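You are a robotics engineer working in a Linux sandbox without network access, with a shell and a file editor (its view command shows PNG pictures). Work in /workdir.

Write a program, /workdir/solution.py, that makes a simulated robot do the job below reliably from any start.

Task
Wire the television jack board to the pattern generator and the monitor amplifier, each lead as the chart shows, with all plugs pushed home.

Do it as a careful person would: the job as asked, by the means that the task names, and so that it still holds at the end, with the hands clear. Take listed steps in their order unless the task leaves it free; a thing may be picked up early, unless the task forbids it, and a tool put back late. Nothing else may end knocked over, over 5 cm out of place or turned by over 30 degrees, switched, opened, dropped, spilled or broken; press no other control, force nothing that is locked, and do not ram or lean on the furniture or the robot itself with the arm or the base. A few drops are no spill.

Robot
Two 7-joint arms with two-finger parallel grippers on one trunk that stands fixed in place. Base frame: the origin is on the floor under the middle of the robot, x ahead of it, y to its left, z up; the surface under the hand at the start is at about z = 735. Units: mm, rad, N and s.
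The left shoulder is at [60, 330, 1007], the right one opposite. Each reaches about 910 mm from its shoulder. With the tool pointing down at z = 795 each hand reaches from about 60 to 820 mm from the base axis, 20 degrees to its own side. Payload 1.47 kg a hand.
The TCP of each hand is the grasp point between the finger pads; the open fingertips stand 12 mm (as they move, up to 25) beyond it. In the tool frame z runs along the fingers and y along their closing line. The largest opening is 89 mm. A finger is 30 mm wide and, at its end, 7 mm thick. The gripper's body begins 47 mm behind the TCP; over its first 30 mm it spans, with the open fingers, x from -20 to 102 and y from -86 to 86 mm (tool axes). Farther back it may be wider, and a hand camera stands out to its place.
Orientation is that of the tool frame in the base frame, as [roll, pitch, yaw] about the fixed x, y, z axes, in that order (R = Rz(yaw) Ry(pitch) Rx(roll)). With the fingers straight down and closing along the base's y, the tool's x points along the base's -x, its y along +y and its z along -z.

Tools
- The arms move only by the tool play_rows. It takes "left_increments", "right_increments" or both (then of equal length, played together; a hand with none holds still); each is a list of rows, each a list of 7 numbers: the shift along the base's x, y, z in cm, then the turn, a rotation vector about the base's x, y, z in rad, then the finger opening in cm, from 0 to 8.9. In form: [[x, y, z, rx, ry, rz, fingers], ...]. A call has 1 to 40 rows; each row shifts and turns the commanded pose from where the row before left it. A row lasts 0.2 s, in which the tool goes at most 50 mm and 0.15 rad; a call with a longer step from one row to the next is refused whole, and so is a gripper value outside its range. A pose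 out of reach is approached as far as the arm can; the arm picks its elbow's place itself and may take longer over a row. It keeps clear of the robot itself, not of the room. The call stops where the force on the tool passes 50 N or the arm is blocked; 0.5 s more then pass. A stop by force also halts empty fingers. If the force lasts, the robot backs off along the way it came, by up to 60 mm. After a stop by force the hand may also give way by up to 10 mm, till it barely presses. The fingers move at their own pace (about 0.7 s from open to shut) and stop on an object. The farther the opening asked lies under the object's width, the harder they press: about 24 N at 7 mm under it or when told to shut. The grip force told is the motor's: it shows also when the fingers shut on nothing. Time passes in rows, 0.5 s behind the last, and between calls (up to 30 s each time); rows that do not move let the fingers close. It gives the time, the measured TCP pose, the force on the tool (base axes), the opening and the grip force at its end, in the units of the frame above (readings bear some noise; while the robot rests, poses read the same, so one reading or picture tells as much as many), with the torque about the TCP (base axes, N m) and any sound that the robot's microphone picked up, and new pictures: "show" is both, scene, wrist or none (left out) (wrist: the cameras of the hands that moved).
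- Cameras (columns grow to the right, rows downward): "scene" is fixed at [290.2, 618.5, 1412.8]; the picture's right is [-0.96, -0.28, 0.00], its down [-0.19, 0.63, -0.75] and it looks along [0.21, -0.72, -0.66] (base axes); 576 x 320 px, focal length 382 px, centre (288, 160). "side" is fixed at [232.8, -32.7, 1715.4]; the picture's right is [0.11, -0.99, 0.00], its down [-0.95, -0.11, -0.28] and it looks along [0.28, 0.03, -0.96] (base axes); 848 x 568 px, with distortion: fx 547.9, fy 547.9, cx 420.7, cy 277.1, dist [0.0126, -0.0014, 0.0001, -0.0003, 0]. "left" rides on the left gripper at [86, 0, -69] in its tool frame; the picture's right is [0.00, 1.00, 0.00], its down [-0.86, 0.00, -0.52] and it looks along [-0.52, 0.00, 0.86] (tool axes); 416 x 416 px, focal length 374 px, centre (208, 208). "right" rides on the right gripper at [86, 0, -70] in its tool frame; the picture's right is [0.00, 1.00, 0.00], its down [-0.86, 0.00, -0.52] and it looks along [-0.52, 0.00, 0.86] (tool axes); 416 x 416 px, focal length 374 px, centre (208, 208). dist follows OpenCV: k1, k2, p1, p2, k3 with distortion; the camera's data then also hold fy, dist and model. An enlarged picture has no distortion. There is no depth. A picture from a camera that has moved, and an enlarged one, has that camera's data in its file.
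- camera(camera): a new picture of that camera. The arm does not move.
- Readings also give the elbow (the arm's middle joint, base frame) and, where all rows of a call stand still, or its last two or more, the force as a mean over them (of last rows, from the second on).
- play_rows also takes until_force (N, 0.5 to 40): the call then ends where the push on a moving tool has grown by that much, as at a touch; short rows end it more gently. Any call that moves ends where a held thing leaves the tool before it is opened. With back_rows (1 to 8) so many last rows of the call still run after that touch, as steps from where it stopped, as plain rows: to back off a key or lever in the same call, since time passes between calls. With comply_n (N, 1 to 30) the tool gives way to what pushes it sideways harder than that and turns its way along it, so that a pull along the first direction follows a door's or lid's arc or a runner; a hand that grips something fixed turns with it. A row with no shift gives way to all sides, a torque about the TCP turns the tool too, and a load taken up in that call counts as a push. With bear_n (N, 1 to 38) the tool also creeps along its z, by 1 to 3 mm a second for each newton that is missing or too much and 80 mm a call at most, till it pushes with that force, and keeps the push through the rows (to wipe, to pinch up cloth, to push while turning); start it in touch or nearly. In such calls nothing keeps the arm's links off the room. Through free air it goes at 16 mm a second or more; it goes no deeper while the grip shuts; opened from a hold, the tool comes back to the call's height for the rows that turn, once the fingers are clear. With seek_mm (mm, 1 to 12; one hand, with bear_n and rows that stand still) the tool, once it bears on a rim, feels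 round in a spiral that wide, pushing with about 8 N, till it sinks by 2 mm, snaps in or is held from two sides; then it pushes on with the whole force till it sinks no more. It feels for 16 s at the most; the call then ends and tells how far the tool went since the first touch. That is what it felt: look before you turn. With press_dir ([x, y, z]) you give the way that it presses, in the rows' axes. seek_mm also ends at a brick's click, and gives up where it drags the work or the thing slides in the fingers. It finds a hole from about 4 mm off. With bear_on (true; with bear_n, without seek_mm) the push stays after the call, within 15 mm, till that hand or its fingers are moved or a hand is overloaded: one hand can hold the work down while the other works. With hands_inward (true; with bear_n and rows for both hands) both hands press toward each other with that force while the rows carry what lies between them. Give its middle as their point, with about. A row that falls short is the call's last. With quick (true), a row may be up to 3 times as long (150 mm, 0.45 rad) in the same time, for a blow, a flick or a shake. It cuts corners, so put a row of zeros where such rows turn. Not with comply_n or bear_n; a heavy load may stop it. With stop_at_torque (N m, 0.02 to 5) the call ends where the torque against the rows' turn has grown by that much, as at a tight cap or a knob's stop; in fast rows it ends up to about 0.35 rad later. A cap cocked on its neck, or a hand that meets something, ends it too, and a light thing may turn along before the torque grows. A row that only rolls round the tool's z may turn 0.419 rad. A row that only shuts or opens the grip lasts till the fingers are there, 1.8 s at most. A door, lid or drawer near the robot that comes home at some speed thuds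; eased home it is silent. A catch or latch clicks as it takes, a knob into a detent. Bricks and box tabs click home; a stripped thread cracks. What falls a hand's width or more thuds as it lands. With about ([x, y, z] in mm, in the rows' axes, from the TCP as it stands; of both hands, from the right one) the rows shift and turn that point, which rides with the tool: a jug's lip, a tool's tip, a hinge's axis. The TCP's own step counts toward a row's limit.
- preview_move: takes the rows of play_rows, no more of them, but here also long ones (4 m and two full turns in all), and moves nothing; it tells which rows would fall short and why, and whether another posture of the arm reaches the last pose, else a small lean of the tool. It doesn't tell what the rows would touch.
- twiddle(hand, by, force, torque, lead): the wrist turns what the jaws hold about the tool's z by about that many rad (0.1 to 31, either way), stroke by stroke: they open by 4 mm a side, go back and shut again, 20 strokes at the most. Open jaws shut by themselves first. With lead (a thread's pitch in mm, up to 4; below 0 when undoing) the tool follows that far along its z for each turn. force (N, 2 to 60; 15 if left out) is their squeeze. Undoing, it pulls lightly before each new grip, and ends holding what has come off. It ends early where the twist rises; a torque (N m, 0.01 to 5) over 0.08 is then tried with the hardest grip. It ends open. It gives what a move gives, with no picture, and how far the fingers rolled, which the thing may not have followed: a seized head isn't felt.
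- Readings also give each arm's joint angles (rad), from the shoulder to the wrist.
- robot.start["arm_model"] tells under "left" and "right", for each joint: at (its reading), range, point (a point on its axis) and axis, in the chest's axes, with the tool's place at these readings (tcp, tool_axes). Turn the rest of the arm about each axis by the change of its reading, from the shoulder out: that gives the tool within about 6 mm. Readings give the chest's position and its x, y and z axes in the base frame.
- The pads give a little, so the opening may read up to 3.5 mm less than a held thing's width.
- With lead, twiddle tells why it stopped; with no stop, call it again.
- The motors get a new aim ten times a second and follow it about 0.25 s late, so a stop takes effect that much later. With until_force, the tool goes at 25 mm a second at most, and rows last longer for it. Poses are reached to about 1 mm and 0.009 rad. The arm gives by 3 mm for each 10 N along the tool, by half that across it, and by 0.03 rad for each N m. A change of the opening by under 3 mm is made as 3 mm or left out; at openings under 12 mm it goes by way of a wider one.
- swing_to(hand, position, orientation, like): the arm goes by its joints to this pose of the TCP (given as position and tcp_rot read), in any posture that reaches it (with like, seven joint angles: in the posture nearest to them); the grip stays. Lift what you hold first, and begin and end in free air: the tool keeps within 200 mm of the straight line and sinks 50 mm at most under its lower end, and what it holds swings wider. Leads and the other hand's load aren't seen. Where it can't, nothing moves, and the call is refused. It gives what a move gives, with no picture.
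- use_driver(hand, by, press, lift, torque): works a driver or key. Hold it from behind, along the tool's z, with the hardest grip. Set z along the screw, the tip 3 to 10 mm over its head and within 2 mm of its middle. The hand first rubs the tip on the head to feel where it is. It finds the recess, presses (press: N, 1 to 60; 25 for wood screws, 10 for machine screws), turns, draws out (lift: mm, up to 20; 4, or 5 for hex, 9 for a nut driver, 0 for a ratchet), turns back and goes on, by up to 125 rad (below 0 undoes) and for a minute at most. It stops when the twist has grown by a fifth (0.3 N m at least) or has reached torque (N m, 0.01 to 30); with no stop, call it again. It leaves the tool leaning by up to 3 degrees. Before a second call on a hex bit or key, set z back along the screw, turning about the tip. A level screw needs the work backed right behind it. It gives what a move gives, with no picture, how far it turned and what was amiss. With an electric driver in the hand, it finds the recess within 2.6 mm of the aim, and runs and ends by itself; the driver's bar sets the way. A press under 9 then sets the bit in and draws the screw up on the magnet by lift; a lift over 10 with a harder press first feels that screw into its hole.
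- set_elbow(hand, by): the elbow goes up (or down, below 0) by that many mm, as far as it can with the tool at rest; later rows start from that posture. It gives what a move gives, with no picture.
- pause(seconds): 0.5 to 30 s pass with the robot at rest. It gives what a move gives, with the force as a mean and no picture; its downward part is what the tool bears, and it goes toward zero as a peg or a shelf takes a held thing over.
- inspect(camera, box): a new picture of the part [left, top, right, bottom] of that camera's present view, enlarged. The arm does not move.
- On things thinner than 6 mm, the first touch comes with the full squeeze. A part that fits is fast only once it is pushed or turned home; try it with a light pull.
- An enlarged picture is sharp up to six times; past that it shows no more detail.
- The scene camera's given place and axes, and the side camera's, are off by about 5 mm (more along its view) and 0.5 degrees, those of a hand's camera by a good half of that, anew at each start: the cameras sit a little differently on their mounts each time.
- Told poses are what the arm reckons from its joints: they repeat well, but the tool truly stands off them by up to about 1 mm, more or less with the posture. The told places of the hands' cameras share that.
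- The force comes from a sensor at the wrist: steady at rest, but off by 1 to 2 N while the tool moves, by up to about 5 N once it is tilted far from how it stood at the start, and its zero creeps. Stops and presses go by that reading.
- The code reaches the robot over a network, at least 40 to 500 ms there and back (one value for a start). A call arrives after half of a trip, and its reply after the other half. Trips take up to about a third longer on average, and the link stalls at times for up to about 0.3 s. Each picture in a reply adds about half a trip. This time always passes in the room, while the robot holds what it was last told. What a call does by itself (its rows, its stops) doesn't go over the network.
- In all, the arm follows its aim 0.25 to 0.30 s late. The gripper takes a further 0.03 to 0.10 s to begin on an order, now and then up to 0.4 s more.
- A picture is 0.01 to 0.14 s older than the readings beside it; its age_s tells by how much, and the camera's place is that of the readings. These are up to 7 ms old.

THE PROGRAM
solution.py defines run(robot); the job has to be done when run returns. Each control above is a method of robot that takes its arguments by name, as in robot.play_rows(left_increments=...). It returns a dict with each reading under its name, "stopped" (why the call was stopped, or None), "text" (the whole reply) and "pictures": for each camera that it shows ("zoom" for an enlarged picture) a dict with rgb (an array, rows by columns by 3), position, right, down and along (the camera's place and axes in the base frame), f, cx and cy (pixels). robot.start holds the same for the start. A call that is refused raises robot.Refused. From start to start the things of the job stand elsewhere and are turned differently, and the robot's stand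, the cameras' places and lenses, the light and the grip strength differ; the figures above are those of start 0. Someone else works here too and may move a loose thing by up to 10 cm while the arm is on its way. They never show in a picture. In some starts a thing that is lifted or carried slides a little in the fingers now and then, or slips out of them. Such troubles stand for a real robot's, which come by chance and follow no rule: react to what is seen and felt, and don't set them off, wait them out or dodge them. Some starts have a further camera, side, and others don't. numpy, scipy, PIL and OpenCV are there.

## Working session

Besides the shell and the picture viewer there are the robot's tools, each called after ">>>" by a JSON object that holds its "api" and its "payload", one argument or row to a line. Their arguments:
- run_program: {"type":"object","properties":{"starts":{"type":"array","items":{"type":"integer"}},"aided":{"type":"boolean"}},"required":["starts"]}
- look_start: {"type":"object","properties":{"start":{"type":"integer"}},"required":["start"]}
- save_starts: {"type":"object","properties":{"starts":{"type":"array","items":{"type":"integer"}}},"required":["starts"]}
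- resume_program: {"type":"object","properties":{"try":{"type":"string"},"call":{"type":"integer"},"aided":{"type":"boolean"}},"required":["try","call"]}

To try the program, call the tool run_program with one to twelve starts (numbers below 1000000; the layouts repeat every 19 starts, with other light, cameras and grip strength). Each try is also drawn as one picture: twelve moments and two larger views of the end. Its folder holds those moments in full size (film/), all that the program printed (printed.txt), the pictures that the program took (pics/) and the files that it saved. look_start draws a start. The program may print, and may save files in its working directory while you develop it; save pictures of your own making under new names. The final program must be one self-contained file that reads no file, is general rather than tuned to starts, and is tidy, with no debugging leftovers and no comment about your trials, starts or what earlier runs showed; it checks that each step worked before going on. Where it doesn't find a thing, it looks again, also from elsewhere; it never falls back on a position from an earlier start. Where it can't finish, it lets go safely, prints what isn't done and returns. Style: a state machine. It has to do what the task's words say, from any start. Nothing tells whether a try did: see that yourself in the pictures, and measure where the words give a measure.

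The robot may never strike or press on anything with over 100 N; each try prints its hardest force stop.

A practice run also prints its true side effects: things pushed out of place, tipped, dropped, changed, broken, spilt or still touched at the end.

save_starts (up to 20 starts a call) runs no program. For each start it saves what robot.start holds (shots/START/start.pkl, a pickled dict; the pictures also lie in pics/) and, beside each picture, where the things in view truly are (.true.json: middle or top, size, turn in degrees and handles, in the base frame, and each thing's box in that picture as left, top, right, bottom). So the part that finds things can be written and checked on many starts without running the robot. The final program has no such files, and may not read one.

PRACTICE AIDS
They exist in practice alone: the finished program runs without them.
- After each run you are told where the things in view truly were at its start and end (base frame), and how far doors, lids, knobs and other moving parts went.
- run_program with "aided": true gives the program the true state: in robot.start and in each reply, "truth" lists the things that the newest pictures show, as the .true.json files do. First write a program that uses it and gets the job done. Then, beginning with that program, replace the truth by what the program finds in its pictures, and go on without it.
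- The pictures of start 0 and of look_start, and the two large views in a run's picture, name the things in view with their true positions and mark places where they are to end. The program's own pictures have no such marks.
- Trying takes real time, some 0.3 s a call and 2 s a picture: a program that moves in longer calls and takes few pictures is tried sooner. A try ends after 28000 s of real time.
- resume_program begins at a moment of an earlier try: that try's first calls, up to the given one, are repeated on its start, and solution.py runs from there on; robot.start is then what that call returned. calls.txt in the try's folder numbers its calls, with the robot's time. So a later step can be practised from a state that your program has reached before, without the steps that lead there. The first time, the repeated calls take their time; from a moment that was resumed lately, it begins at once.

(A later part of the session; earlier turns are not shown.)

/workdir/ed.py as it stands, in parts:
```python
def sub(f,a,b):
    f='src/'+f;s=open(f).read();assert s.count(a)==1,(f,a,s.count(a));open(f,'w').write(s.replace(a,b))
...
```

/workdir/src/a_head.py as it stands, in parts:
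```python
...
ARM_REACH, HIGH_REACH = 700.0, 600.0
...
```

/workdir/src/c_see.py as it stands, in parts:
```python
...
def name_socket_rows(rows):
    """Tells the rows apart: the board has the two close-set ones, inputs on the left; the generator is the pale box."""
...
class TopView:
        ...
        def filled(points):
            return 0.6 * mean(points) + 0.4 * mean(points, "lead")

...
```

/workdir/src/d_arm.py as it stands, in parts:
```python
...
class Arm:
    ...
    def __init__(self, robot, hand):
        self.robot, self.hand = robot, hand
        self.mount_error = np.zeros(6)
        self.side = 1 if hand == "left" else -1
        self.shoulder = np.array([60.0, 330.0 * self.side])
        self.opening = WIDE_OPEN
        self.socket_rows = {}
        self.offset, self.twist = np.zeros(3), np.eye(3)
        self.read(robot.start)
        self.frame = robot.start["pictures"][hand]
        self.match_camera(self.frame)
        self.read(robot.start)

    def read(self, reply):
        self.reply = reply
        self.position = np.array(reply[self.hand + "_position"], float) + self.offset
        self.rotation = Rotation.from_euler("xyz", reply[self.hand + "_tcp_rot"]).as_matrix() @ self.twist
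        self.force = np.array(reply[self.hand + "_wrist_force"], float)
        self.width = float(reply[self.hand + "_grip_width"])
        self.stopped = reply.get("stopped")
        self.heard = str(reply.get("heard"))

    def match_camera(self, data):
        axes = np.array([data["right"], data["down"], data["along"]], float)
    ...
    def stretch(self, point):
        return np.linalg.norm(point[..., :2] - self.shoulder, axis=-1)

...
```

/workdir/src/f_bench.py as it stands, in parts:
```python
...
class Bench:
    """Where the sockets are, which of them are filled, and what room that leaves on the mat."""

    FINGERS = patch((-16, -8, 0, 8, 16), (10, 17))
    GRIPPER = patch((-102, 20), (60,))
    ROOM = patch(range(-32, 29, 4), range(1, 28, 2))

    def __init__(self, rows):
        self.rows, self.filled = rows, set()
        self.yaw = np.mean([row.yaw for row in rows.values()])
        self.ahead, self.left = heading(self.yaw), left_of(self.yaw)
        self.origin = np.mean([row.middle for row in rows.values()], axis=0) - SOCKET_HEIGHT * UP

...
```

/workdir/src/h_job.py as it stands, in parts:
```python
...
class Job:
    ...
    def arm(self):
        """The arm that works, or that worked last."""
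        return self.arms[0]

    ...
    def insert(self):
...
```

```bash
cd /workdir && cat src/h_job.py
```

```text
# ---------------------------------------------------------------- the state machine

class Job:
    """Each state does one step, checks it and returns the next state. A Setback leads to recover."""

    SEARCH_PLACES = ((430, 160), (490, 250), (380, 130), (540, 140), (360, 290), (300, 170))
    CHART_VIEWS = ((130, 0, 330), (180, 130, 300), (180, -130, 300), (90, 0, 360))
    SURVEY_PLACES = ((182, 150), (270, 150), (200, 290), (130, 140))
    MOST_PICKS, MOST_SETBACKS = 45, 25

    def __init__(self, robot):
        self.robot = robot
        self.arms = [Arm(robot, "left"), Arm(robot, "right")]
        self.bench = self.wiring = self.planner = self.view = None
        self.loose, self.pressed, self.plugged_by = [], [], {}
        self.plug = self.socket = self.hold = self.spot = self.held = self.mouth = None
        self.held_pitch = 0.0
        self.tries = collections.Counter()
        self.calibrated = False
        self.picks = self.setbacks = 0

    def run(self):
        state = self.find_sockets
        while state:
            log('==', state.__name__)  # DEV
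            try:
                state = state()
            except (Setback, self.robot.Refused) as trouble:
                log('SETBACK', trouble)  # DEV
                self.setbacks += 1
                if state == self.finish:
                    print("Could not clear the hands:", trouble)
                    return
                state = self.recover if self.setbacks < self.MOST_SETBACKS else self.finish

    # -- moving about

    @property
    def arm(self):
        """The arm that works, or that worked last."""
        return self.arms[0]

    def take_turn(self, arm, place):
        """Parks the other arm, and brings this one into its working posture high over the mat, toward a place."""
        if arm is not self.arm:
            self.arms.reverse()
        self.park(self.arms[1])
        above = self.bench.point(110, self.bench.lane(place), SURVEY_HEIGHT)
        above[1] = arm.side * min(arm.side * above[1], 170.0)
        above[:2] = arm.shoulder + unit(above[:2] - arm.shoulder) * min(arm.stretch(above), HIGH_REACH)
        self.fly(arm, above, tool_rotation())
        arm.swing(above, tool_rotation())

    def rise(self, arm, height):
        if self.bench and arm.position[2] < self.bench.origin[2] + height - 5:
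            arm.move(self.bench.over(arm.position, height), step=20.0)

    def fly(self, arm, position, rotation):
        """Takes an empty hand to a place over the bench, opening it on the way."""
        self.rise(arm, FREE_HEIGHT - 15)
        arm.opening = WIDE_OPEN
        if not arm.is_at(position, rotation, 3.0):
            arm.move(position, rotation)

    def park(self, arm):
        self.fly(arm, np.array([330.0, 430.0 * arm.side, 1020.0]), tool_rotation())

    def socket_pose(self, socket):
        """A socket's mouth and yaw as the working arm has measured them."""
        row = self.arm.socket_rows[socket[0]]
        return row.mouth(self.bench.slot(socket)), row.yaw

    def others(self):
        return [plug for plug in self.loose if plug is not self.plug]

    # -- getting to know the bench

    def find_sockets(self):
        rows = []
        for (x, y), arm in itertools.product(self.SEARCH_PLACES, self.arms):
            self.fly(arm, np.array([x, y * arm.side, 1030.0]), tool_rotation(tilt=0.25))
            for guess in guess_socket_rows(arm.look()):
                if all(np.linalg.norm((guess.middle - row.middle)[:2]) > 60 for row in rows):
                    row = confirm_socket_row(guess, arm.zoom(guess.middle, 50))
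                    rows += [row] if row else []
            if name_socket_rows(rows):
                self.bench = Bench(name_socket_rows(rows))
                return self.read_chart if self.calibrated else self.calibrate
        return self.finish

    def calibrate(self):
        for arm in self.arms:
            for back, left in ((182, 165), (205, 195), (160, 140)):
                self.fly(arm, self.bench.point(back, left * arm.side, FREE_HEIGHT), tool_rotation())
                if arm.calibrate():
                    break
            else:
                return self.finish
        self.calibrated = True
        return self.find_sockets

    def read_chart(self):
        """Finds the card behind the boxes, brings the camera before its middle and reads it."""
        bench = self.bench
        for back, lane, up in self.CHART_VIEWS:
            arm = min(self.arms, key=lambda arm: arm.stretch(bench.point(0, lane, 0)))
            self.take_turn(arm, bench.origin)
            for _ in range(2):
                self.fly(arm, bench.point(back, lane, up), tool_rotation(bench.yaw, tilt=0.85))
                pictures = [arm.look()]
                middle = Chart(pictures, bench.point(-275, lane, 175), bench.yaw).middle
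                lane = np.clip(bench.lane(middle), -170, 170)
            pictures += [arm.zoom(middle + side * 125 * bench.left, 140) for side in (-1, 1)]
            self.wiring = Chart(pictures, middle, bench.yaw).wiring()
            log('WIRING', self.wiring == dict(zip(SOCKETS, LEADS[:3] * 2 + LEADS[3:] * 2)), middle.tolist(), bench.yaw)  # DEV
            if self.wiring:
                return self.measure_sockets
        return self.finish

    def measure_sockets(self):
        """Each arm measures the rows in its reach from the posture in which it will plug them."""
        rows = {}
        for arm in list(self.arms):
            self.take_turn(arm, self.bench.origin)
            arm.socket_rows = {}
            for device, row in sorted(self.bench.rows.items(), key=lambda item: -arm.stretch(item[1].middle)):
                place = row.middle - 38 * heading(row.yaw) + 25 * UP
                if arm.stretch(place) > ARM_REACH:
                    continue
                self.fly(arm, self.bench.over(place, FREE_HEIGHT), tool_rotation(row.yaw))
                arm.move(place, step=20.0)
                row, _ = row.fitted([arm.zoom(row.middle, 48)], 5.0, np.arange(-9, 10, 3), (-0.04, 0.0, 0.04))
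                row, quality = row.fitted([arm.zoom(row.mouth(slot) + 4 * heading(row.yaw), 13)
                                           for slot in (0, -1, 1)], 1.0)
                log('measured', arm.hand, device, row.middle, row.yaw * 57.3, quality, row.middle - self.bench.rows[device].middle)  # DEV
                if quality < 0.55:
                    self.setbacks += 5
                    return self.find_sockets if self.setbacks < self.MOST_SETBACKS else self.finish
                arm.socket_rows[device] = rows[device] = row
        self.bench = Bench({**self.bench.rows, **rows})
        self.planner = Planner(self.wiring, {socket: self.bench.lane(self.bench.mouth(socket)) for socket in SOCKETS})
        return self.survey

    # -- choosing the next plug

    def survey(self):
        """Looks over the mat, from more places while a plug is missing."""
        bench = self.bench
        wanted = [self.wiring[socket] for socket in SOCKETS if socket not in bench.filled]
        if not wanted:
            return self.check_plugs
        if self.picks >= self.MOST_PICKS:
            return self.finish
        pictures = []
        for back, left in self.SURVEY_PLACES:
            for arm in self.arms:
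                self.fly(arm, bench.point(back, left * arm.side, SURVEY_HEIGHT), tool_rotation(bench.yaw))
                pictures.append(arm.look())
            self.view = TopView(pictures, bench.point(150, 0, 0), np.array([210, 470]), bench.origin[2] + LYING_HEIGHT)
            self.loose = [plug for colour in LEADS if colour in wanted for plug in
                          self.view.plugs(colour, lambda point: bench.room_ahead(point) > 3)[:wanted.count(colour)]]
            log('loose', ' | '.join('%s %d %d %d %.2f' % (p.colour, *p.middle[:2], p.yaw * 57.3, p.score) for p in self.loose))  # DEV
            if len(self.loose) == len(wanted):
                break
        return self.choose if self.loose else self.finish

    def choose(self):
        """Settles which plug is next and how to take it; unless it can go straight in, also where to lay it."""
        bench = self.bench
        self.picks += 1
        lanes = {plug: bench.lane(plug.middle) for plug in self.loose}
        for self.plug, self.socket, lane in self.planner.best_plan(lanes, bench.filled).moves:
            holds = list(bench.holds(self.view, self.plug, self.others(), self.arms))
            if holds:
                break
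        else:
            return self.finish
        target = bench.point(GRIP_PLACE - HOME_DEPTH, lane, 0)
        pluggers = [arm for arm in self.arms
                    if self.socket and self.socket[0] in arm.socket_rows and arm.stretch(target) < ARM_REACH]

        def cost(hold):
            stretch = max(hold.arm.stretch(hold.point), hold.arm.stretch(target))
            tries = self.tries[self.plug.colour, hold[:3]]
            return hold.cost + (hold.arm not in pluggers) + stretch / 1000 + 0.6 * tries ** 2

        hold = self.hold = min(holds, key=cost)
        self.tries[self.plug.colour, hold[:3]] += 1
        log('CHOSE', self.plug.colour, self.plug.middle, self.socket, target, hold.arm.hand, hold[1:3], '%.2f' % hold.cost, [a.hand for a in pluggers])  # DEV
        self.take_turn(hold.arm, hold.point)
        if hold.place > PLUG_LENGTH:
            return self.draw_out
        if hold.arm in pluggers and hold.place == GRIP_PLACE and not hold.backward:
            self.spot = None
            return self.sight_socket
        goal = bench.point(66, (lane + 2 * lanes[self.plug]) / 3 if self.socket else lane, 0)
        takers = sorted(pluggers, key=lambda arm: arm is not hold.arm)[:1]
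        self.spot = bench.free_spot(self.view, self.plug, self.others(), [hold.arm] + takers, goal, hold.backward)
        log('spot', self.spot)  # DEV
        return self.pick

    def look_at_socket(self, socket):
        mouth, yaw = self.socket_pose(socket)
        self.fly(self.arm, self.bench.over(mouth - 25 * heading(yaw), FREE_HEIGHT - 15), tool_rotation(yaw))
        return mouth, yaw, self.arm.zoom(mouth - 12 * heading(yaw), 30)

    def sight_socket(self):
        """Sees where the socket is now, for the boxes stand loose and may creep under a push."""
        mouth, yaw, picture = self.look_at_socket(self.socket)
        seen_at, quality = max((fit_socket(mouth, yaw, picture, UP, reach) for reach in (1.5, 4.0, 12.0)),
                               key=lambda fit: fit[1])
        log('sight', seen_at - mouth, quality)  # DEV
        if quality < 0.5:
            return self.measure_sockets
        self.arm.socket_rows[self.socket[0]].middle += seen_at - mouth
        return self.pick

    def note_move(self, place):
        """Tells the planner across which leads the held plug has been carried."""
        plan = self.planner.start({plug: self.bench.lane(plug.middle) for plug in self.loose}, self.bench.filled)
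        self.planner.on_top = self.planner.move(plan, self.plug, None, self.bench.lane(place)).on_top
        self.held = None

    # -- handling a plug

    def mat_level(self, point):
        row = min(self.arm.socket_rows.values(), key=lambda row: np.linalg.norm(row.middle - point))
        return row.middle[2] - SOCKET_HEIGHT

    def go_down(self, point, rotation):
        """Lowers the fingers round a point, or till they touch something; gives how far they stay short."""
        arm = self.arm
        target = point - (FINGER_REACH - LYING_HEIGHT) * rotation[:, 2]
        arm.opening = min(arm.opening, PICK_OPENING)
        arm.move(np.append(target[:2], arm.position[2]), rotation, step=18.0)
        arm.move(target + 19 * UP, rotation, step=12.0)
        arm.settle(target + 19 * UP, rotation, 1.0)
        arm.shift(-22 * UP, step=2.0, until_force=4.0)
        return arm.position[2] - target[2]

    def pick(self):
        arm, bench, plug, hold = self.arm, self.bench, self.plug, self.hold
        inward = unit(bench.over(arm.shoulder, 0) - bench.over(plug.middle, 0))
        pictures = []
        for side in (1, -1):
            place = plug.middle + 10 * inward + 30 * side * np.cross(UP, inward)
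            self.fly(arm, bench.over(place, FREE_HEIGHT), tool_rotation(hold.yaw))
            pictures.append(arm.zoom(plug.middle, 44))
        plug, quality = fit_lying_plug(plug, pictures, self.mat_level(plug.middle) + LYING_HEIGHT)
        log('turn', arm.reply.get(arm.hand + " joints allow a turn about the tool's z of"), arm.reply[arm.hand + '_joint angles'])  # DEV
        log('lying', plug.middle, plug.middle - self.plug.middle, plug.yaw * 57.3, plug.pitch * 57.3, quality)  # DEV
        if quality < 0.5:
            raise Setback("the plug is not where it was seen")
        yaw, tilt = plug.yaw, np.clip(plug.pitch, -0.3, 0.3) * (abs(plug.pitch) > 0.06)
        if hold.backward:
            yaw, tilt = yaw + np.pi, -tilt
        short = self.go_down(plug.at(hold.place), tool_rotation(yaw, tilt))
        log('touch', short)  # DEV
        if short > 4.2:
            raise Setback("something lies under the fingers")
        if short < 1.5:
            arm.shift(1.0 * UP)
        arm.grip(0.0)
        if not arm.holds_plug():
            raise Setback("the fingers did not close on the plug")
        self.held = arm.rotation.T @ (plug.at(0.0) - arm.position) * [1, 0, 1]
        retreat = 36 - bench.room_ahead(plug.at(0.0))
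        if retreat > 0:
            arm.shift(8 * UP - (retreat + 6) * bench.ahead, step=10.0)
        self.rise(arm, CARRY_HEIGHT)
        return self.carry if self.spot is None else self.lay_down

    def check_hold(self):
        """Looks at the plug in the fingers, and keeps up with small shifts of it."""
        if not self.arm.holds_plug():
            raise Setback("the plug slipped out")
        front, pitch, quality = fit_held_plug(self.held, self.arm.zoom([-3, 0, 17], 24, in_tool=True))
        if quality < 0.4 or abs(pitch) > 0.14 or np.linalg.norm(front - self.held) > 2.5:
            raise Setback("the plug slid in the fingers")
        self.held, self.held_pitch = front, pitch * (abs(pitch) > 0.035)

    def pose_for(self, front, yaw):
        """The hand's pose that brings the held plug, level, to a place."""
        rotation = tool_rotation(yaw, -self.held_pitch)
        return front - rotation @ self.held, rotation

    def carry(self):
        """Brings the plug to just before its socket, and lines it up with what the camera sees there."""
        arm, bench = self.arm, self.bench
        mouth, yaw = self.socket_pose(self.socket)
        self.check_hold()
        for gap in (50.0, 9.0):
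            position, rotation = self.pose_for(mouth - gap * heading(yaw), yaw)
            arm.move(bench.over(position, CARRY_HEIGHT), rotation, step=18.0)
        self.check_hold()
        arm.move(*self.pose_for(mouth - 9.0 * heading(yaw), yaw), step=5.0, until_force=8.0)
        self.check_hold()
        self.mouth, quality = fit_socket(mouth, yaw, arm.zoom(mouth, 13), heading(yaw), 2.5)
        log('ahead', self.mouth - mouth, quality)  # DEV
        if quality < 0.5:
            raise Setback("the socket is not in plain view")
        return self.insert

    def push(self, axis, depth):
        """Pushes along the axis, giving way to side forces, till the plug snaps in or goes no farther."""
        arm = self.arm
        rest = arm.force
        arm.shift((HOME_DEPTH + 1 - depth()) * axis, step=1.5, until_force=5.0)
        aim = arm.position.copy()
        for _ in range(22):
            force = arm.force - rest
            thrust, entered = -force @ axis, depth() > 2.0
            log('     depth %.1f' % depth(), force)  # DEV
            if "snap" in arm.heard or thrust > (27.0 if entered else 11.0) or depth() > HOME_DEPTH + 4.0:
                break
            step = (2.5 if entered and thrust < 13.0 else 1.2) * axis + np.clip(0.2 * (force + thrust * axis), -1.0, 1.0)
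            aim += step
            arm.shift(step)
        snapped = "snap" in arm.heard
        arm.shift(arm.position - aim)
        return snapped, entered

    def insert(self):
        arm = self.arm
        yaw = arm.socket_rows[self.socket[0]].yaw
        axis = heading(yaw)

        def depth():
            return (arm.position + arm.rotation @ self.held - self.mouth) @ axis

        for left, up in ((0, 0), (0, 1.3), (0, -1.3), (1.2, 0), (-1.2, 0)):
            arm.settle(*self.pose_for(self.mouth - 7 * axis + left * left_of(yaw) + up * UP, yaw))
            snapped, entered = self.push(axis, depth)
            log('INSERTED', self.socket, snapped, entered, (left, up), arm.position + arm.rotation @ self.held - self.mouth, arm.force)  # DEV
            if snapped or entered:
                self.note_move(self.mouth)
                self.bench.filled.add(self.socket)
                self.plugged_by[self.socket] = arm
                self.tries.clear()
                self.let_go(arm)
                return self.withdraw if snapped else self.press_home
            arm.shift((-7 - depth()) * axis, step=3.0)
        raise Setback("the plug did not enter its socket")

    def let_go(self, arm):
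        """Opens no wider than it takes, for the plugs beside are close."""
        for opening in (RELEASE_OPENING, RELEASE_OPENING + 1.5, PICK_OPENING):
            arm.grip(opening)
            if arm.width > 2 * PLUG_RADIUS + 1.5:
                return

    def press_home(self):
        """Takes a plug that is in its socket by the boot, and pushes on its shoulder."""
        arm = self.arm
        mouth, yaw = self.socket_pose(self.socket)
        axis, rotation = heading(yaw), tool_rotation(yaw)
        start = mouth + (HOME_DEPTH - 2.0 - BOOT_PLACE) * axis + (FINGER_REACH - 7.0) * UP
        arm.opening = RELEASE_OPENING
        if arm.position[2] > start[2] + 10:
            arm.move(self.bench.over(start, CARRY_HEIGHT), rotation, step=10.0)
        arm.move(start, rotation, step=5.0, until_force=8.0)
        arm.settle(start, rotation)
        arm.grip(0.0)
        result = (  # DEV
        self.push(axis, lambda: (arm.position - start) @ axis + 3.0)
        )  # DEV
        log('PRESSED', self.socket, result)  # DEV
        self.pressed.append(self.socket)
        self.let_go(arm)
        return self.withdraw

    def withdraw(self):
        self.arm.move(self.arm.position + 20 * UP, step=5.0)
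        return self.inspect_plug(self.socket) or self.survey

    def inspect_plug(self, socket):
        """Looks at a filled socket; gives the state that puts it right, or None where the plug is home."""
        depth, quality = fit_seated_plug(*self.look_at_socket(socket))
        log('JUDGE', socket, depth, quality)  # DEV
        if quality < 0.5:
            self.bench.filled.discard(socket)
            return self.survey
        if depth < HOME_DEPTH - 0.8 and self.pressed.count(socket) < 2:
            self.socket = socket
            return self.press_home
        return None

    def lay_down(self):
        """Lays the held plug on the chosen spot, pointing at the sockets as far as the wrist allows."""
        arm, bench, hold = self.arm, self.bench, self.hold
        yaw = arm.side * min(2.9, arm.side * hold.yaw + 2.8) if hold.backward else bench.yaw
        self.rise(arm, CARRY_HEIGHT)
        self.go_down(self.spot + (BODY_MIDDLE - hold.place) * bench.ahead, tool_rotation(yaw))
        arm.grip(PICK_OPENING)
        self.note_move(self.spot)
        return self.survey

    def draw_out(self):
        """Draws a plug that the fingers cannot get at into the open by its cord."""
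        arm, bench, hold = self.arm, self.bench, self.hold
        log('DRAW', arm.hand, hold.point, hold.yaw)  # DEV
        self.fly(arm, bench.over(hold.point, FREE_HEIGHT), tool_rotation(hold.yaw))
        self.go_down(hold.point, tool_rotation(hold.yaw))
        arm.grip(0.0)
        if not 1.0 < arm.width < 4.5:
            raise Setback("the fingers did not close on the cord alone")
        arm.shift(10 * UP, step=2.0, until_force=6.0)
        way = unit(0.6 * unit(hold.point - self.plug.middle) - bench.ahead)
        arm.shift(np.clip(240 - bench.room_ahead(hold.point), 0, 50) * way, step=1.3, until_force=3.0)
        arm.grip(PICK_OPENING)
        return self.survey

    def recover(self):
        """Lays down what is still in the fingers, and starts afresh from a look over the mat."""
        arm = self.arm
        if self.view is None:
            return self.find_sockets
        if self.held is not None and arm.width > 2.5:
            self.spot = self.bench.free_spot(self.view, self.plug, self.others(), [arm], arm.position, self.hold.backward)
            return self.lay_down
        self.held = None
        if arm.opening < RELEASE_OPENING:
            self.let_go(arm)
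        return self.survey

    # -- ending

    def check_plugs(self):
        """Looks at every plug once more, for a later cord may have tugged at it."""
        for arm in list(self.arms):
            self.take_turn(arm, self.bench.origin)
            for socket in SOCKETS:
                remedy = self.inspect_plug(socket) if self.plugged_by[socket] is arm else None
                if remedy:
                    return remedy
        return self.finish

    def finish(self):
        missing = [" ".join(socket) for socket in SOCKETS if not self.bench or socket not in self.bench.filled]
        print("Not plugged in: " + ", ".join(missing) if missing else "All six leads are plugged in.")
        if self.held is not None:
            self.arm.shift(-FREE_HEIGHT * UP, step=5.0, until_force=4.0)
            self.arm.grip(PICK_OPENING)
        for arm in self.arms:  # DEV
            if self.bench: self.fly(arm, self.bench.point(182, 150 * arm.side, 270), tool_rotation()); arm.look()  # DEV
        for arm in self.arms:
            self.park(arm)


def run(robot):
    Job(robot).run()
```

```bash
cd /workdir && cat src/e_chart.py src/dev_head.py src/x4.py; cat rep.py sl.sh ed.py dev.py; ls runs | tail -20
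```

```text
# ---------------------------------------------------------------- the chart

class Chart:
    """The chart's card as seen square on, at about a millimetre a cell.

    Each of its lines names two sockets, with a label in the lead's colour between them.
    """

    HALF_WIDTH, HALF_HEIGHT = 280, 170
    LABEL_HUES = {name: unit(np.subtract(HUES[name], HUES["grey"])) for name in ("yellow", "red", "green", "blue")}

    def __init__(self, pictures, centre, yaw):
        right, down = np.meshgrid(*(np.arange(-half, half) for half in (self.HALF_WIDTH, self.HALF_HEIGHT)))
        cells = centre - right[..., None] * left_of(yaw) - down[..., None] * heading(yaw, CHART_SLOPE)
        rgb = np.zeros(cells.shape, np.float32)
        for picture in pictures:
            pixels = picture.project(cells)
            rgb = np.where(picture.inside(pixels)[..., None], picture.sample(pixels, picture.rgb), rgb)
        logs = np.log(cv2.GaussianBlur(rgb, (0, 0), 0.6) + 6.0)
        paper = cv2.morphologyEx(logs.max(axis=-1), cv2.MORPH_CLOSE, np.ones((15, 15), np.uint8))
        pale = paper > np.percentile(paper, 80) - 0.35
        self.ink = (paper - logs.max(axis=-1)) * pale
        hue = logs[..., ::2] - logs[..., 1:2]
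        self.hue = hue - np.median(hue[pale], axis=0)
        self.label_column = self.find_labels()
        self.middle = cells[self.HALF_HEIGHT, self.label_column]
        self.rgb = rgb  # DEV

    def find_labels(self):
        """The column of cells along which the coloured labels stand one over the other."""
        amounts = []
        for hue in self.LABEL_HUES.values():
            coloured = self.hue @ hue > np.maximum(0.3, 0.9 * np.linalg.norm(self.hue, axis=-1))
            amounts.append(gaussian_filter1d(coloured.sum(axis=0) + 0.01, 25.0, mode="constant"))
        return int(np.clip(np.argmax(np.prod(amounts, axis=0)), 50, 2 * self.HALF_WIDTH - 50))

    def texts(self):
        """The pieces of text beside the labels: the row of each one's label, and its ink."""
        marks = (self.ink > 0.2).astype(np.uint8)
        pieces = cv2.connectedComponents(marks)[1]
        marks[np.isin(pieces, pieces[:, self.label_column - 48:self.label_column + 48])] = 0
        _, pieces, boxes, _ = cv2.connectedComponentsWithStats(cv2.dilate(marks, np.ones((1, 15), np.uint8)))
        texts = []
        for number, (_, top, width, height, _) in enumerate(boxes):
            if 6 < height < 30 and 65 < width < 210 and top > 15:
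                rows, columns = np.nonzero(pieces == number)
                slope, row = np.polyfit(columns - self.label_column, rows, 1)
                level = np.array([[1, 0, 0], [-slope, 1, slope * columns.mean()]])
                texts.append((int(row), cv2.warpAffine(self.ink * (pieces == number), level, marks.shape[::-1])))
        return texts

    def label_scores(self, row):
        """How much the label in a row is like each of the leads."""
        area = np.s_[max(row - 10, 0):row + 11, self.label_column - 45:self.label_column + 46]
        scores = {name: self.hue[area].mean(axis=(0, 1)) @ hue for name, hue in self.LABEL_HUES.items()}
        scores.update(white=0.0, grey=0.3 * self.ink[area].mean())
        log('label', row, np.array([scores[name] for name in LEADS]))  # DEV
        return [scores[name] for name in LEADS]

    def wiring(self):
        """The lead that belongs in each socket, or None where the card cannot be read beyond doubt."""
        texts = self.texts()
        if len(texts) < len(SOCKETS):
            return None
        shapes, names = [word_shape(ink) for _, ink in texts], [lettering(" ".join(socket)) for socket in SOCKETS]
        likeness = np.array([[word_likeness(shape, name) for shape in shapes] for name in names])
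        _, matches = linear_sum_assignment(likeness, maximize=True)
        rows = np.array([texts[match][0] for match in matches])
        leads = linear_sum_assignment([2 * self.label_scores(row) for row in rows], maximize=True)[1] % len(LEADS)
        log('chart', len(texts), likeness[:, matches].diagonal(), likeness[:, matches].diagonal() - np.sort(likeness[:, matches], axis=0)[-2], max(np.ptp(rows[leads == lead]) for lead in leads))  # DEV
        if likeness[:, matches].diagonal().min() < 0.3 or any(np.ptp(rows[leads == lead]) > 18 for lead in leads):
            return None
        return {socket: LEADS[lead] for socket, lead in zip(SOCKETS, leads)}


def word_shape(ink):
    """A level text's ink, cut to its outline and brought to one size."""
    rows = np.flatnonzero(ink.mean(axis=1) > 0.45 * ink.mean(axis=1).max())
    ink = ink[rows[0]:rows[-1] + 1]
    columns = np.flatnonzero(ink.max(axis=0) > 0.3 * ink.max())
    return cv2.resize(ink[:, columns[0]:columns[-1] + 1], (96, 12), interpolation=cv2.INTER_AREA)


def lettering(text):
    """The shape of a text in bold capitals."""
    image = Image.new("L", (600, 80))
    ImageDraw.Draw(image).text((10, 10), text, fill=255, font=ImageFont.load_default(48), stroke_width=1)
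    return word_shape(np.asarray(image, np.float32))


def word_likeness(seen, name):
    """Compares two shapes stretch by stretch, each with some play; the last letter counts most."""
    seen, name = (cv2.GaussianBlur(np.pad(shape, margin), (0, 0), 0.9)
                  for shape, margin in ((seen, ((1, 1), (4, 4))), (name, 0)))
    stretches = [(start, start + 24) for start in range(0, 73, 12)] + [(80, 96), (86, 96)]
    return np.mean([cv2.matchTemplate(seen[:, a:b + 8], name[:, a:b], cv2.TM_CCOEFF_NORMED).max() for a, b in stretches])
import pickle as _pk, time as _time
np.set_printoptions(precision=2, suppress=True, linewidth=200)
_D = {'f': None, 'n': 0, 'truth': None}
def log(*a):
    if _D['f'] is None: _D['f'] = open('log.txt', 'w')
    _D['f'].write(' '.join('%.2f' % x if isinstance(x, float) else str(x) for x in a) + '\n'); _D['f'].flush()
def keep(arm, data, reply=None):
    d = {k: v for k, v in data.items() if k != 'rgb'}
    d['png'] = cv2.imencode('.png', np.asarray(data['rgb']))[1]
    d['fix'] = arm.mount_error.copy(); d['hand'] = arm.hand; d['opening'] = arm.width
    d['truth'] = _D['truth'] = (reply or {}).get('truth')
    _pk.dump(d, open('p%03d.pkl' % _D['n'], 'wb')); log('   pic', _D['n']); _D['n'] += 1

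# drop injection
import random as _r
_move = Arm.move
_J = {}
def _mv(self, position, rotation=None, step=40.0, **o):
    import inspect
    who = inspect.stack()[1].function
    j = _J['job']
    if who == 'carry' and _J['n'] < 4 and len(j.bench.filled) >= 3 + 2 * _J['n'] and _J['r'].random() < 0.3:
        f = _J['r'].random(); _J['n'] += 1
        _move(self, self.position + f * (position - self.position), rotation, step)
        log('DROP', j.plug.colour, j.socket, self.position, j.bench.room_ahead(self.position))
        self.grip(17); self.grip(0)
        raise Setback('dropped')
    return _move(self, position, rotation, step, **o)
Arm.move = _mv
def run(robot):
    _J.update(job=Job(robot), n=0, r=_r.Random(int(np.asarray(robot.start['pictures']['left']['rgb']).sum())))
    _J['job'].MOST_SETBACKS = 14
    _J['job'].run()
import sys,re,glob,numpy as np
for d in sorted(glob.glob('runs/%s*'%sys.argv[1])):
    L=open(d+'/log.txt').read().splitlines()
    num=lambda s:[float(x) for x in re.findall(r'-?\d+\.?\d*',s)]
    J=np.array([num(l)[-2:] for l in L if l.startswith('JUDGE')] or [[0,0]])
    q=lambda k:min([num(l)[-1] for l in L if l.startswith(k)] or [0])
    g=[float(m.group(1)) for l in L for m in [re.search(r' w 13\.\d+ (\d+\.\d+)',l)] if m]
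    F=max([np.linalg.norm(num(m.group(1))) for l in L for m in [re.search(r' F \[(.*?)\]',l)] if m])
    n=lambda k:sum(k in l for l in L)
    print(d[5:],'grip %.1f Fmax %.0f'%(np.median(g or [0]),F),'picks',n('== pick'),'lay',n('== lay_down'),'draw',n('== draw'),'snap',n("'snap'"),'pop',n('pop'),'press',n('PRESSED'),'judge %.1f..%.1f q%.2f'%(J[:,0].min(),J[:,0].max(),J[:,1].min()),'q lying %.2f held %.2f ahead %.2f calib %.2f'%(q('lying'),q('held'),q('ahead'),q('calib')))
    k=0
    for i,l in enumerate(L):
        if l.startswith(('SETBACK','DRAW','REFUSED','DROP')) or (l.startswith('INSERTED') and ('(0, 0)' not in l or 'False False' in l)) or (l.startswith('PRESSED') and '(True' not in l) or ('heard' in l and "'snap'" not in l):
            k+=1
            if k<int((sys.argv+[9])[2]): print('    ',i+1,l[:110] if 'heard' not in l else l[:40]+l[l.index('{'):])
#!/bin/bash
sed -n "$2p" /workdir/runs/$1/log.txt | sed 's/T \[[^]]*\]//; s/  */ /g' | cut -c1-${3:-170}
def sub(f,a,b):
    f='src/'+f;s=open(f).read();assert s.count(a)==1,(f,a,s.count(a));open(f,'w').write(s.replace(a,b))
def between(f,a,b,new):
    f='src/'+f;s=open(f).read();i=s.index(a);j=s.index(b,i) if b else len(s);open(f,'w').write(s[:i]+new+s[j:])
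import numpy as np,cv2,pickle
from scipy.spatial.transform import Rotation as Rot
from mont import mont
np.set_printoptions(precision=2,suppress=True,linewidth=180)
def L(f): return list(pickle.load(open(f,'rb'))['pictures'].values())[0]
def ray(p,u,v):
    d=p['along']+p['right']*(u-p['cx'])/p['f']+p['down']*(v-p['cy'])/p['f'];return d/np.linalg.norm(d)
def tri(obs):
    A=np.zeros((3,3));b=np.zeros(3)
    for p,u,v in obs:
        d=ray(p,u,v);M=np.eye(3)-np.outer(d,d);A+=M;b+=M@p['position']
    return np.linalg.solve(A,b)
def proj(p,X):
    d=np.array(X)-p['position'];z=d@p['along']
    return np.stack([p['cx']+p['f']*(d@p['right'])/z,p['cy']+p['f']*(d@p['down'])/z],-1)
def P(run,n,in_tool=False):
    import solution as S
    d=pickle.load(open('runs/%s/p%03d.pkl'%(run,n),'rb'));d['rgb']=cv2.imdecode(d['png'],1)
    p=S.Picture(d,d['fix'],in_tool);p.d=d;return p
def im(p,g=.6): return np.ascontiguousarray((255*(p.rgb[...,::-1]/255)**g).astype(np.uint8))
def dots(i,p,o,c=(255,0,255)):
    for u,s in zip(p.project(o[0]),o[2]):
        if s and p.inside(u): cv2.circle(i,tuple(int(round(a)) for a in u),1,c,-1)
    return i
012_start5
012_start6
012_start7
012_start8
013_start10
013_start11
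013_start12
013_start13
013_start14
013_start15
013_start16
013_start17
013_start18
013_start9
014_start1
014_start12
014_start13
014_start14
014_start16
014_start3
```

```bash
cd /workdir && python3 rep.py 014 30 | cut -c1-150; cat t_case.py
```

```text
014_start1 grip 27.8 Fmax 19 picks 18 lay 2 draw 5 snap 12 pop 0 press 0 judge 7.2..7.5 q0.74 q lying 0.63 held 0.58 ahead 0.89 calib 0.95
     404 DROP yellow ('AV IN', 'VIDEO') [553.1  108.84 815.31] 30.53
     407 SETBACK dropped
     420 DRAW left [533.51 127.01 752.7 ] -0.31 76
     636 DROP white ('GENERATOR', 'L') [552.2  223.74 821.41] 31.54
     639 SETBACK dropped
     814 DROP blue ('AV OUT', 'R') [531.64 -48.42 838.66] 51.84
     817 SETBACK dropped
     830 DRAW left [526.33 191.79 752.7 ] 0.63 52
     996 DRAW left [513.83 -82.45 752.7 ] 0.63 46
     1047 DROP blue ('AV OUT', 'R') [552.2  -47.56 834.91] 31.28
     1050 SETBACK dropped
     1063 DRAW right [523.02 -73.11 752.7 ] 0.52 80
     1152 DRAW left [483.22  48.51 752.7 ] 0.28 66
014_start12 grip 27.9 Fmax 20 picks 24 lay 5 draw 13 snap 13 pop 1 press 0 judge 7.2..7.5 q0.40 q lying 0.45 held 0.45 ahead 0.90 calib 0.80
     401 DROP yellow ('AV IN', 'VIDEO') [566.14  61.74 838.96] 67.07
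     402 l t=391.3 [566.6  61.2 838.8] [-0.3  0. {'heard': 'thud'}
     404 SETBACK dropped
     609 DROP white ('GENERATOR', 'L') [542.74  18.34 838.46] 90.72
     612 SETBACK dropped
     847 DROP blue ('AV OUT', 'R') [ 573.58 -147.86  838.81] 59.68
     848 r t=819.5 [ 573.6 -148.1  838.8] [ 0.1  {'heard': 'thud'}
     850 SETBACK dropped
     863 DRAW right [ 467.94 -260.48  753.51] 0.51 8
     885 SETBACK there is no place to take the cord
     894 DRAW right [ 426.14 -323.63  753.51] 0.55 1
     916 DRAW right [ 442.1  -313.19  753.51] 4.32 8
     938 SETBACK there is no place to take the cord
     947 SETBACK there is no place to take the cord
     956 SETBACK there is no place to take the cord
     965 DRAW right [554.34 -42.37 753.51] 0.10 2
     988 DRAW right [517.63 -44.01 753.51] 0.25 54
     1000 r t=1001.4 [507.3 -44.1 781.7] [14.7 -0.{'heard': 'pop'}
     1012 DRAW right [511.83 -36.82 753.51] 0.21 48
     1034 DRAW right [513.89 -35.2  753.51] -0.10 66
     1143 DROP white ('GENERATOR', 'L') [575.04 123.24 839.06] 58.55
     1146 SETBACK dropped
     1230 DRAW left [515.45  70.97 753.51] 0.22 69
     1252 DRAW right [ 428.06 -302.47  753.51] 4.62 36
     1437 SETBACK the plug is not where it was seen
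     1469 SETBACK the fingers did not close on the plug
     1504 SETBACK the plug slid in the fingers
014_start13 grip 27.9 Fmax 19 picks 26 lay 5 draw 0 snap 10 pop 0 press 0 judge 7.2..7.5 q0.70 q lying 0.57 held 0.38 ahead 0.96 calib 0.93
     381 DROP yellow ('AV IN', 'VIDEO') [565.08  41.2  837.92] 68.15
     382 l t=327.6 [565.   41.1 838.9] [ 0.2  0.3{'heard': 'thud'}
     384 SETBACK dropped
     590 DROP white ('GENERATOR', 'L') [536.28 -12.   839.32] 97.09
     593 SETBACK dropped
     772 DROP blue ('MONITOR', 'R') [ 563.97 -284.72  838.9 ] 70.52
     775 SETBACK dropped
     885 SETBACK the plug slipped out
     994 SETBACK the plug slid in the fingers
     1104 DROP blue ('AV OUT', 'R') [ 595.97 -148.72  838.8 ] 38.03
     1107 SETBACK dropped
     1141 SETBACK the fingers did not close on the plug
     1173 SETBACK the fingers did not close on the plug
     1205 SETBACK the fingers did not close on the plug
     1237 SETBACK the fingers did not close on the plug
     1269 SETBACK the fingers did not close on the plug
     1301 SETBACK the fingers did not close on the plug
     1334 SETBACK the fingers did not close on the plug
     1367 SETBACK the fingers did not close on the plug
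014_start14 grip 27.9 Fmax 19 picks 26 lay 5 draw 18 snap 11 pop 3 press 0 judge 7.3..7.5 q0.76 q lying 0.37 held 0.32 ahead 0.84 calib 0.81
     391 DROP yellow ('AV IN', 'VIDEO') [575.45 -41.04 839.28] 57.69
     394 SETBACK dropped
     407 DRAW right [558.33 -23.88 753.28] -0.31 80
     585 DROP white ('GENERATOR', 'L') [600.85  73.86 831.38] 31.94
     588 SETBACK dropped
     799 DRAW left [576.57  36.61 753.28] 0.55 56
     821 DRAW right [ 534.35 -104.18  753.28] 0.21 66
     866 SETBACK the plug slid in the fingers
     973 SETBACK the plug slid in the fingers
     1080 DROP white ('GENERATOR', 'L') [567.36  12.21 838.56] 66.42
     1083 SETBACK dropped
     1096 DRAW left [562.89 -10.77 753.28] 0.84 49
     1105 SETBACK the fingers did not close on the cord
     1118 DRAW left [563.22 -14.75 753.28] 0.84 51
     1153 SETBACK the plug is not where it was seen
     1187 SETBACK the plug slid in the fingers
     1229 DROP white ('GENERATOR', 'L') [582.96  73.21 838.66] 50.64
     1232 SETBACK dropped
     1345 DRAW left [519.41  -3.07 753.28] 0.88 48
     1355 l t=1522.6 [512.   -5.4 781.8] [50.6  0.{'heard': 'pop'}
     1367 DRAW left [520.76  -6.46 753.28] 0.88 49
     1404 SETBACK the plug is not where it was seen
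     1434 DRAW left [510.49   0.89 753.28] 1.23 72
     1443 SETBACK the fingers did not close on the cord
     1474 DRAW left [508.96  -7.03 753.28] 1.30 47
     1515 DRAW right [469.19 -36.16 753.28] 4.92 73
     1538 DRAW right [430.84 -64.52 753.28] 5.49 36
     1560 DRAW right [538.11 -99.63 753.28] 0.34 67
     1570 r t=1819.0 [536.1 -99.5 784.6] [19.6 -0.{'heard': 'pop'}
014_start16 grip 27.9 Fmax 28 picks 28 lay 4 draw 17 snap 14 pop 3 press 1 judge -2.0..9.0 q0.16 q lying 0.35 held 0.33 ahead 0.65 calib 0.95
     340 PRESSED ('GENERATOR', 'VIDEO') (False, np.True_)
     390 DRAW left [624.31 202.33 753.24] 0.00 44
     541 SETBACK the plug slid in the fingers
     587 DROP white ('AV IN', 'L') [651.65  29.48 836.18] 31.54
     588 l t=487.4 [651.6  29.5 835.9] [0.1 0.2 0{'heard': 'thud'}
     590 SETBACK dropped
     603 DRAW right [561.71  -4.52 753.24] 0.24 48
     625 DRAW left [565.56  15.92 753.24] 0.21 76
     634 SETBACK the fingers did not close on the cord
     647 DRAW left [565.42  16.13 753.24] 0.24 71
     656 SETBACK the fingers did not close on the cord
     669 DRAW left [563.75  17.48 753.24] 0.31 71
     691 DRAW left [503.56  13.99 753.24] 0.45 36
     700 SETBACK the fingers did not close on the cord
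     713 DRAW left [505.34  13.71 753.24] 0.60 32
     723 SETBACK the fingers did not close on the cord
     736 DRAW left [560.29 204.13 753.24] 0.00 43
     894 DRAW left [509.31  15.04 753.24] 0.48 34
     903 SETBACK the fingers did not close on the cord
     916 DRAW left [508.15  13.98 753.24] 0.55 32
     962 DROP white ('AV IN', 'L') [632.65  29.78 838.18] 50.54
     965 SETBACK dropped
     1171 DROP green ('MONITOR', 'VIDEO') [ 650.62 -246.32  825.53] 31.46
     1174 SETBACK dropped
     1323 DRAW right [ 630.5  -236.2   753.24] -0.52 45
     1370 DROP green ('MONITOR', 'VIDEO') [ 651.02 -244.42  838.43] 33.23
     1373 SETBACK dropped
     1386 DRAW right [ 615.72 -211.19  753.24] -0.55 30
     1395 r t=1237.7 [ 615.6 -210.7  780.8] [-31.7{'heard': 'pop'}
014_start3 grip 27.9 Fmax 19 picks 15 lay 2 draw 13 snap 9 pop 0 press 0 judge 7.4..7.5 q0.84 q lying 0.39 held 0.46 ahead 0.86 calib 0.96
     492 DROP white ('AV IN', 'L') [488.    29.33 837.81] 44.39
     493 r t=463.7 [488.1  29.2 837.8] [0.1 0.4 0{'heard': 'thud'}
     495 SETBACK dropped
     508 DRAW right [428.78 -12.67 752.53] 0.37 56
     530 DRAW left [409.08   2.79 752.53] 0.52 71
     539 SETBACK the fingers did not close on the cord
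     552 DRAW right [405.8   -0.82 752.53] 0.55 52
     561 SETBACK the fingers did not close on the cord
     574 DRAW left [410.71   3.28 752.53] 0.63 52
     583 SETBACK the fingers did not close on the cord
     596 DRAW left [411.71   7.28 752.53] 0.63 49
     606 SETBACK the fingers did not close on the cord
     619 DRAW left [410.71   9.28 752.53] 0.63 45
     630 SETBACK the fingers did not close on the cord
     643 DRAW left [409.62  10.28 752.53] 0.73 51
     652 SETBACK the fingers did not close on the cord
     665 DRAW left [412.49  12.05 752.53] 0.76 49
     674 SETBACK the fingers did not close on the cord
     687 DRAW left [410.09  15.46 752.53] 0.73 50
     696 SETBACK the fingers did not close on the cord
     709 SETBACK there is no place to take the cord
     718 DRAW left [390.18   8.87 752.53] 0.51 37
     830 DROP white ('GENERATOR', 'L') [483.9  172.03 837.91] 49.32
     833 SETBACK dropped
     1009 DROP blue ('AV OUT', 'R') [ 463.3  -179.07  837.61] 67.87
     1012 SETBACK dropped
     1025 DRAW left [468.53 133.53 752.53] 0.63 50
     1070 SETBACK the plug slid in the fingers
     1243 DRAW left [ 459.5  -206.77  752.53] 0.63 69
# t_case.py run:line ... -> last survey picture crop around the chosen plug
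import sys,re
from dev import *
num=lambda s:[float(x) for x in re.findall(r'-?\d+\.?\d*',s)]
V=[]
for a in sys.argv[1:]:
    r,n=a.split(':');n=int(n);L=open('runs/%s/log.txt'%r).read().splitlines()[:n]
    i=max(k for k,l in enumerate(L) if l.startswith('CHOSE'));X=np.array(num(L[i])[:3])
    j=max(k for k,l in enumerate(L[:i]) if l=='== survey')
    ps=[P(r,int(l.split()[1])) for l in L[j:i] if l.startswith('   pic')]
    p=min(ps,key=lambda p:np.abs(p.project(X)-208).max())
    x,y=np.meshgrid(X[0]+90-np.arange(420)*.7,X[1]+140-np.arange(400)*.7,indexing='ij')
    I=p.sample(p.project(np.dstack([x,y,x*0+X[2]])),p.rgb);I=np.ascontiguousarray((255*(I[...,::-1]/255)**.7).astype(np.uint8))
    u=lambda Q:(int((X[1]+140-Q[1])/.7),int((X[0]+90-Q[0])/.7))
    cv2.circle(I,u(X),3,(255,0,255),-1)
    for l in L[i:]:
        if l.startswith('DRAW'): cv2.circle(I,u(num(l)),5,(255,255,0),1)
    cv2.putText(I,a+' '+L[i].split()[1],(3,14),0,.5,(0,0,0));V.append(I)
mont(V,4,'v/a.png')
```

```bash
cd /workdir && cat > /tmp/e1.py <<'EOF'
from ed import *
sub('d_arm.py','''        self.socket_rows = {}
        self.offset''','''        self.socket_rows = {}
        self.heard_pop = False
        self.offset''')
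sub('d_arm.py','''        self.heard = str(reply.get("heard"))
''','''        self.heard = str(reply.get("heard"))
        self.heard_pop |= "pop" in self.heard
''')
sub('f_bench.py','''    """Where the sockets are, which of them are filled, and what room that leaves on the mat."""''',
'''    """Where the sockets are, which of them are filled (and by which arm), and what room that leaves on the mat."""''')
sub('f_bench.py','''    def __init__(self, rows):
        self.rows, self.filled = rows, set()
''','''    def __init__(self, rows, filled):
        self.rows, self.filled = rows, filled
''')
sub('h_job.py','''        self.loose, self.pressed, self.plugged_by = [], [], {}
''','''        self.loose, self.pressed, self.filled = [], [], {}
''')
sub('h_job.py','''    def find_sockets(self):
        rows = []
''','''    def wired_rows(self):
        """The rows that have plugs in them already; these hide them from a search."""
        return {device: self.bench.rows[device] for device, _ in self.filled}

    def find_sockets(self):
        rows = list(self.wired_rows().values())
''')
sub('h_job.py','Bench(name_socket_rows(rows))','Bench(name_socket_rows(rows), self.filled)')
sub('h_job.py','''            arm.socket_rows = {}
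            for device''','''            arm.socket_rows = {device: row for device, row in arm.socket_rows.items() if device in self.wired_rows()}
            for device''')
sub('h_job.py','if arm.stretch(place) > ARM_REACH:\n                    continue','if arm.stretch(place) > ARM_REACH or device in self.wired_rows():\n                    continue')
sub('h_job.py','Bench({**self.bench.rows, **rows})','Bench({**self.bench.rows, **rows}, self.filled)')
sub('h_job.py','''                self.bench.filled.add(self.socket)
                self.plugged_by[self.socket] = arm
''','''                self.filled[self.socket] = arm
''')
sub('h_job.py','self.bench.filled.discard(socket)','del self.filled[socket]')
EOF
python3 - <<'EOF'
import sys; sys.path.insert(0,'/workdir')
exec(open('/tmp/e1.py').read())
EOF
grep -n "filled\|plugged_by\|panel_shade" src/[a-h]_*.py | cut -c1-170
```

```text
src/c_see.py:11:        self.panel_shade = 0.0
src/c_see.py:87:    row.panel_shade = row.flange_colour(picture, white, 11.0)[1] / row.flange_colour(picture, white)[1]
src/c_see.py:94:    boxes = sorted((row for row in rows if row.pitch == BOX_PITCH), key=lambda row: -row.panel_shade)
src/c_see.py:184:        def filled(points):
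src/c_see.py:188:        return (0.65 * filled(self.BODY) + 0.25 * filled(self.BOOT) + 0.1 * filled(self.CORD)
src/c_see.py:288:def fit_socket(mouth, yaw, picture, trusted, reach, filled=False):
src/c_see.py:296:        return points, tangents, seen & (up > -2.0) & (ahead > 1.0 if filled else np.abs(left) < 5.5)
src/c_see.py:313:    mouth, _ = fit_socket(mouth, yaw, picture, UP, 3.0, filled=True)
src/f_bench.py:13:    It reckons with lanes, the places across the bench, of the leads' ends: plugs on the mat and filled sockets.
src/f_bench.py:36:    def start(self, plugs, filled):
src/f_bench.py:37:        return Plan(0.0, (), {**plugs, **{socket: self.socket_lanes[socket] for socket in filled}}, self.on_top)
src/f_bench.py:59:        spans, filled = self.spans(direct.lanes), direct.lanes.keys() & self.wiring.keys()
src/f_bench.py:63:                free = [lane for lane in start + np.arange(-96, 97, 8) if self.cover(lane, filled, spans) < 0.05
src/f_bench.py:70:        spans, filled = self.spans(plan.lanes), plan.lanes.keys() & self.wiring.keys()
src/f_bench.py:71:        return plan.cost + 2 * sum(self.cover(plan.lanes[plug], filled, spans) for plug in plan.lanes.keys() - filled)
src/f_bench.py:73:    def best_plan(self, plugs, filled):
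src/f_bench.py:75:        plans = [self.start(plugs, filled)]
src/f_bench.py:90:    """Where the sockets are, which of them are filled (and by which arm), and what room that leaves on the mat."""
src/f_bench.py:96:    def __init__(self, rows, filled):
src/f_bench.py:97:        self.rows, self.filled = rows, filled
src/f_bench.py:127:                  for socket in self.filled]
src/f_bench.py:153:        cost += sum(self.overhang(spots, socket) for socket in self.filled)
src/h_job.py:17:        self.loose, self.pressed, self.filled = [], [], {}
src/h_job.py:82:        return {device: self.bench.rows[device] for device, _ in self.filled}
src/h_job.py:93:                self.bench = Bench(name_socket_rows(rows), self.filled)
src/h_job.py:146:        self.bench = Bench({**self.bench.rows, **rows}, self.filled)
src/h_job.py:155:        wanted = [self.wiring[socket] for socket in SOCKETS if socket not in bench.filled]
src/h_job.py:178:        for self.plug, self.socket, lane in self.planner.best_plan(lanes, bench.filled).moves:
src/h_job.py:226:        plan = self.planner.start({plug: self.bench.lane(plug.middle) for plug in self.loose}, self.bench.filled)
src/h_job.py:343:                self.filled[self.socket] = arm
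src/h_job.py:382:        """Looks at a filled socket; gives the state that puts it right, or None where the plug is home."""
src/h_job.py:386:            del self.filled[socket]
src/h_job.py:438:                remedy = self.inspect_plug(socket) if self.plugged_by[socket] is arm else None
src/h_job.py:444:        missing = [" ".join(socket) for socket in SOCKETS if not self.bench or socket not in self.bench.filled]
```

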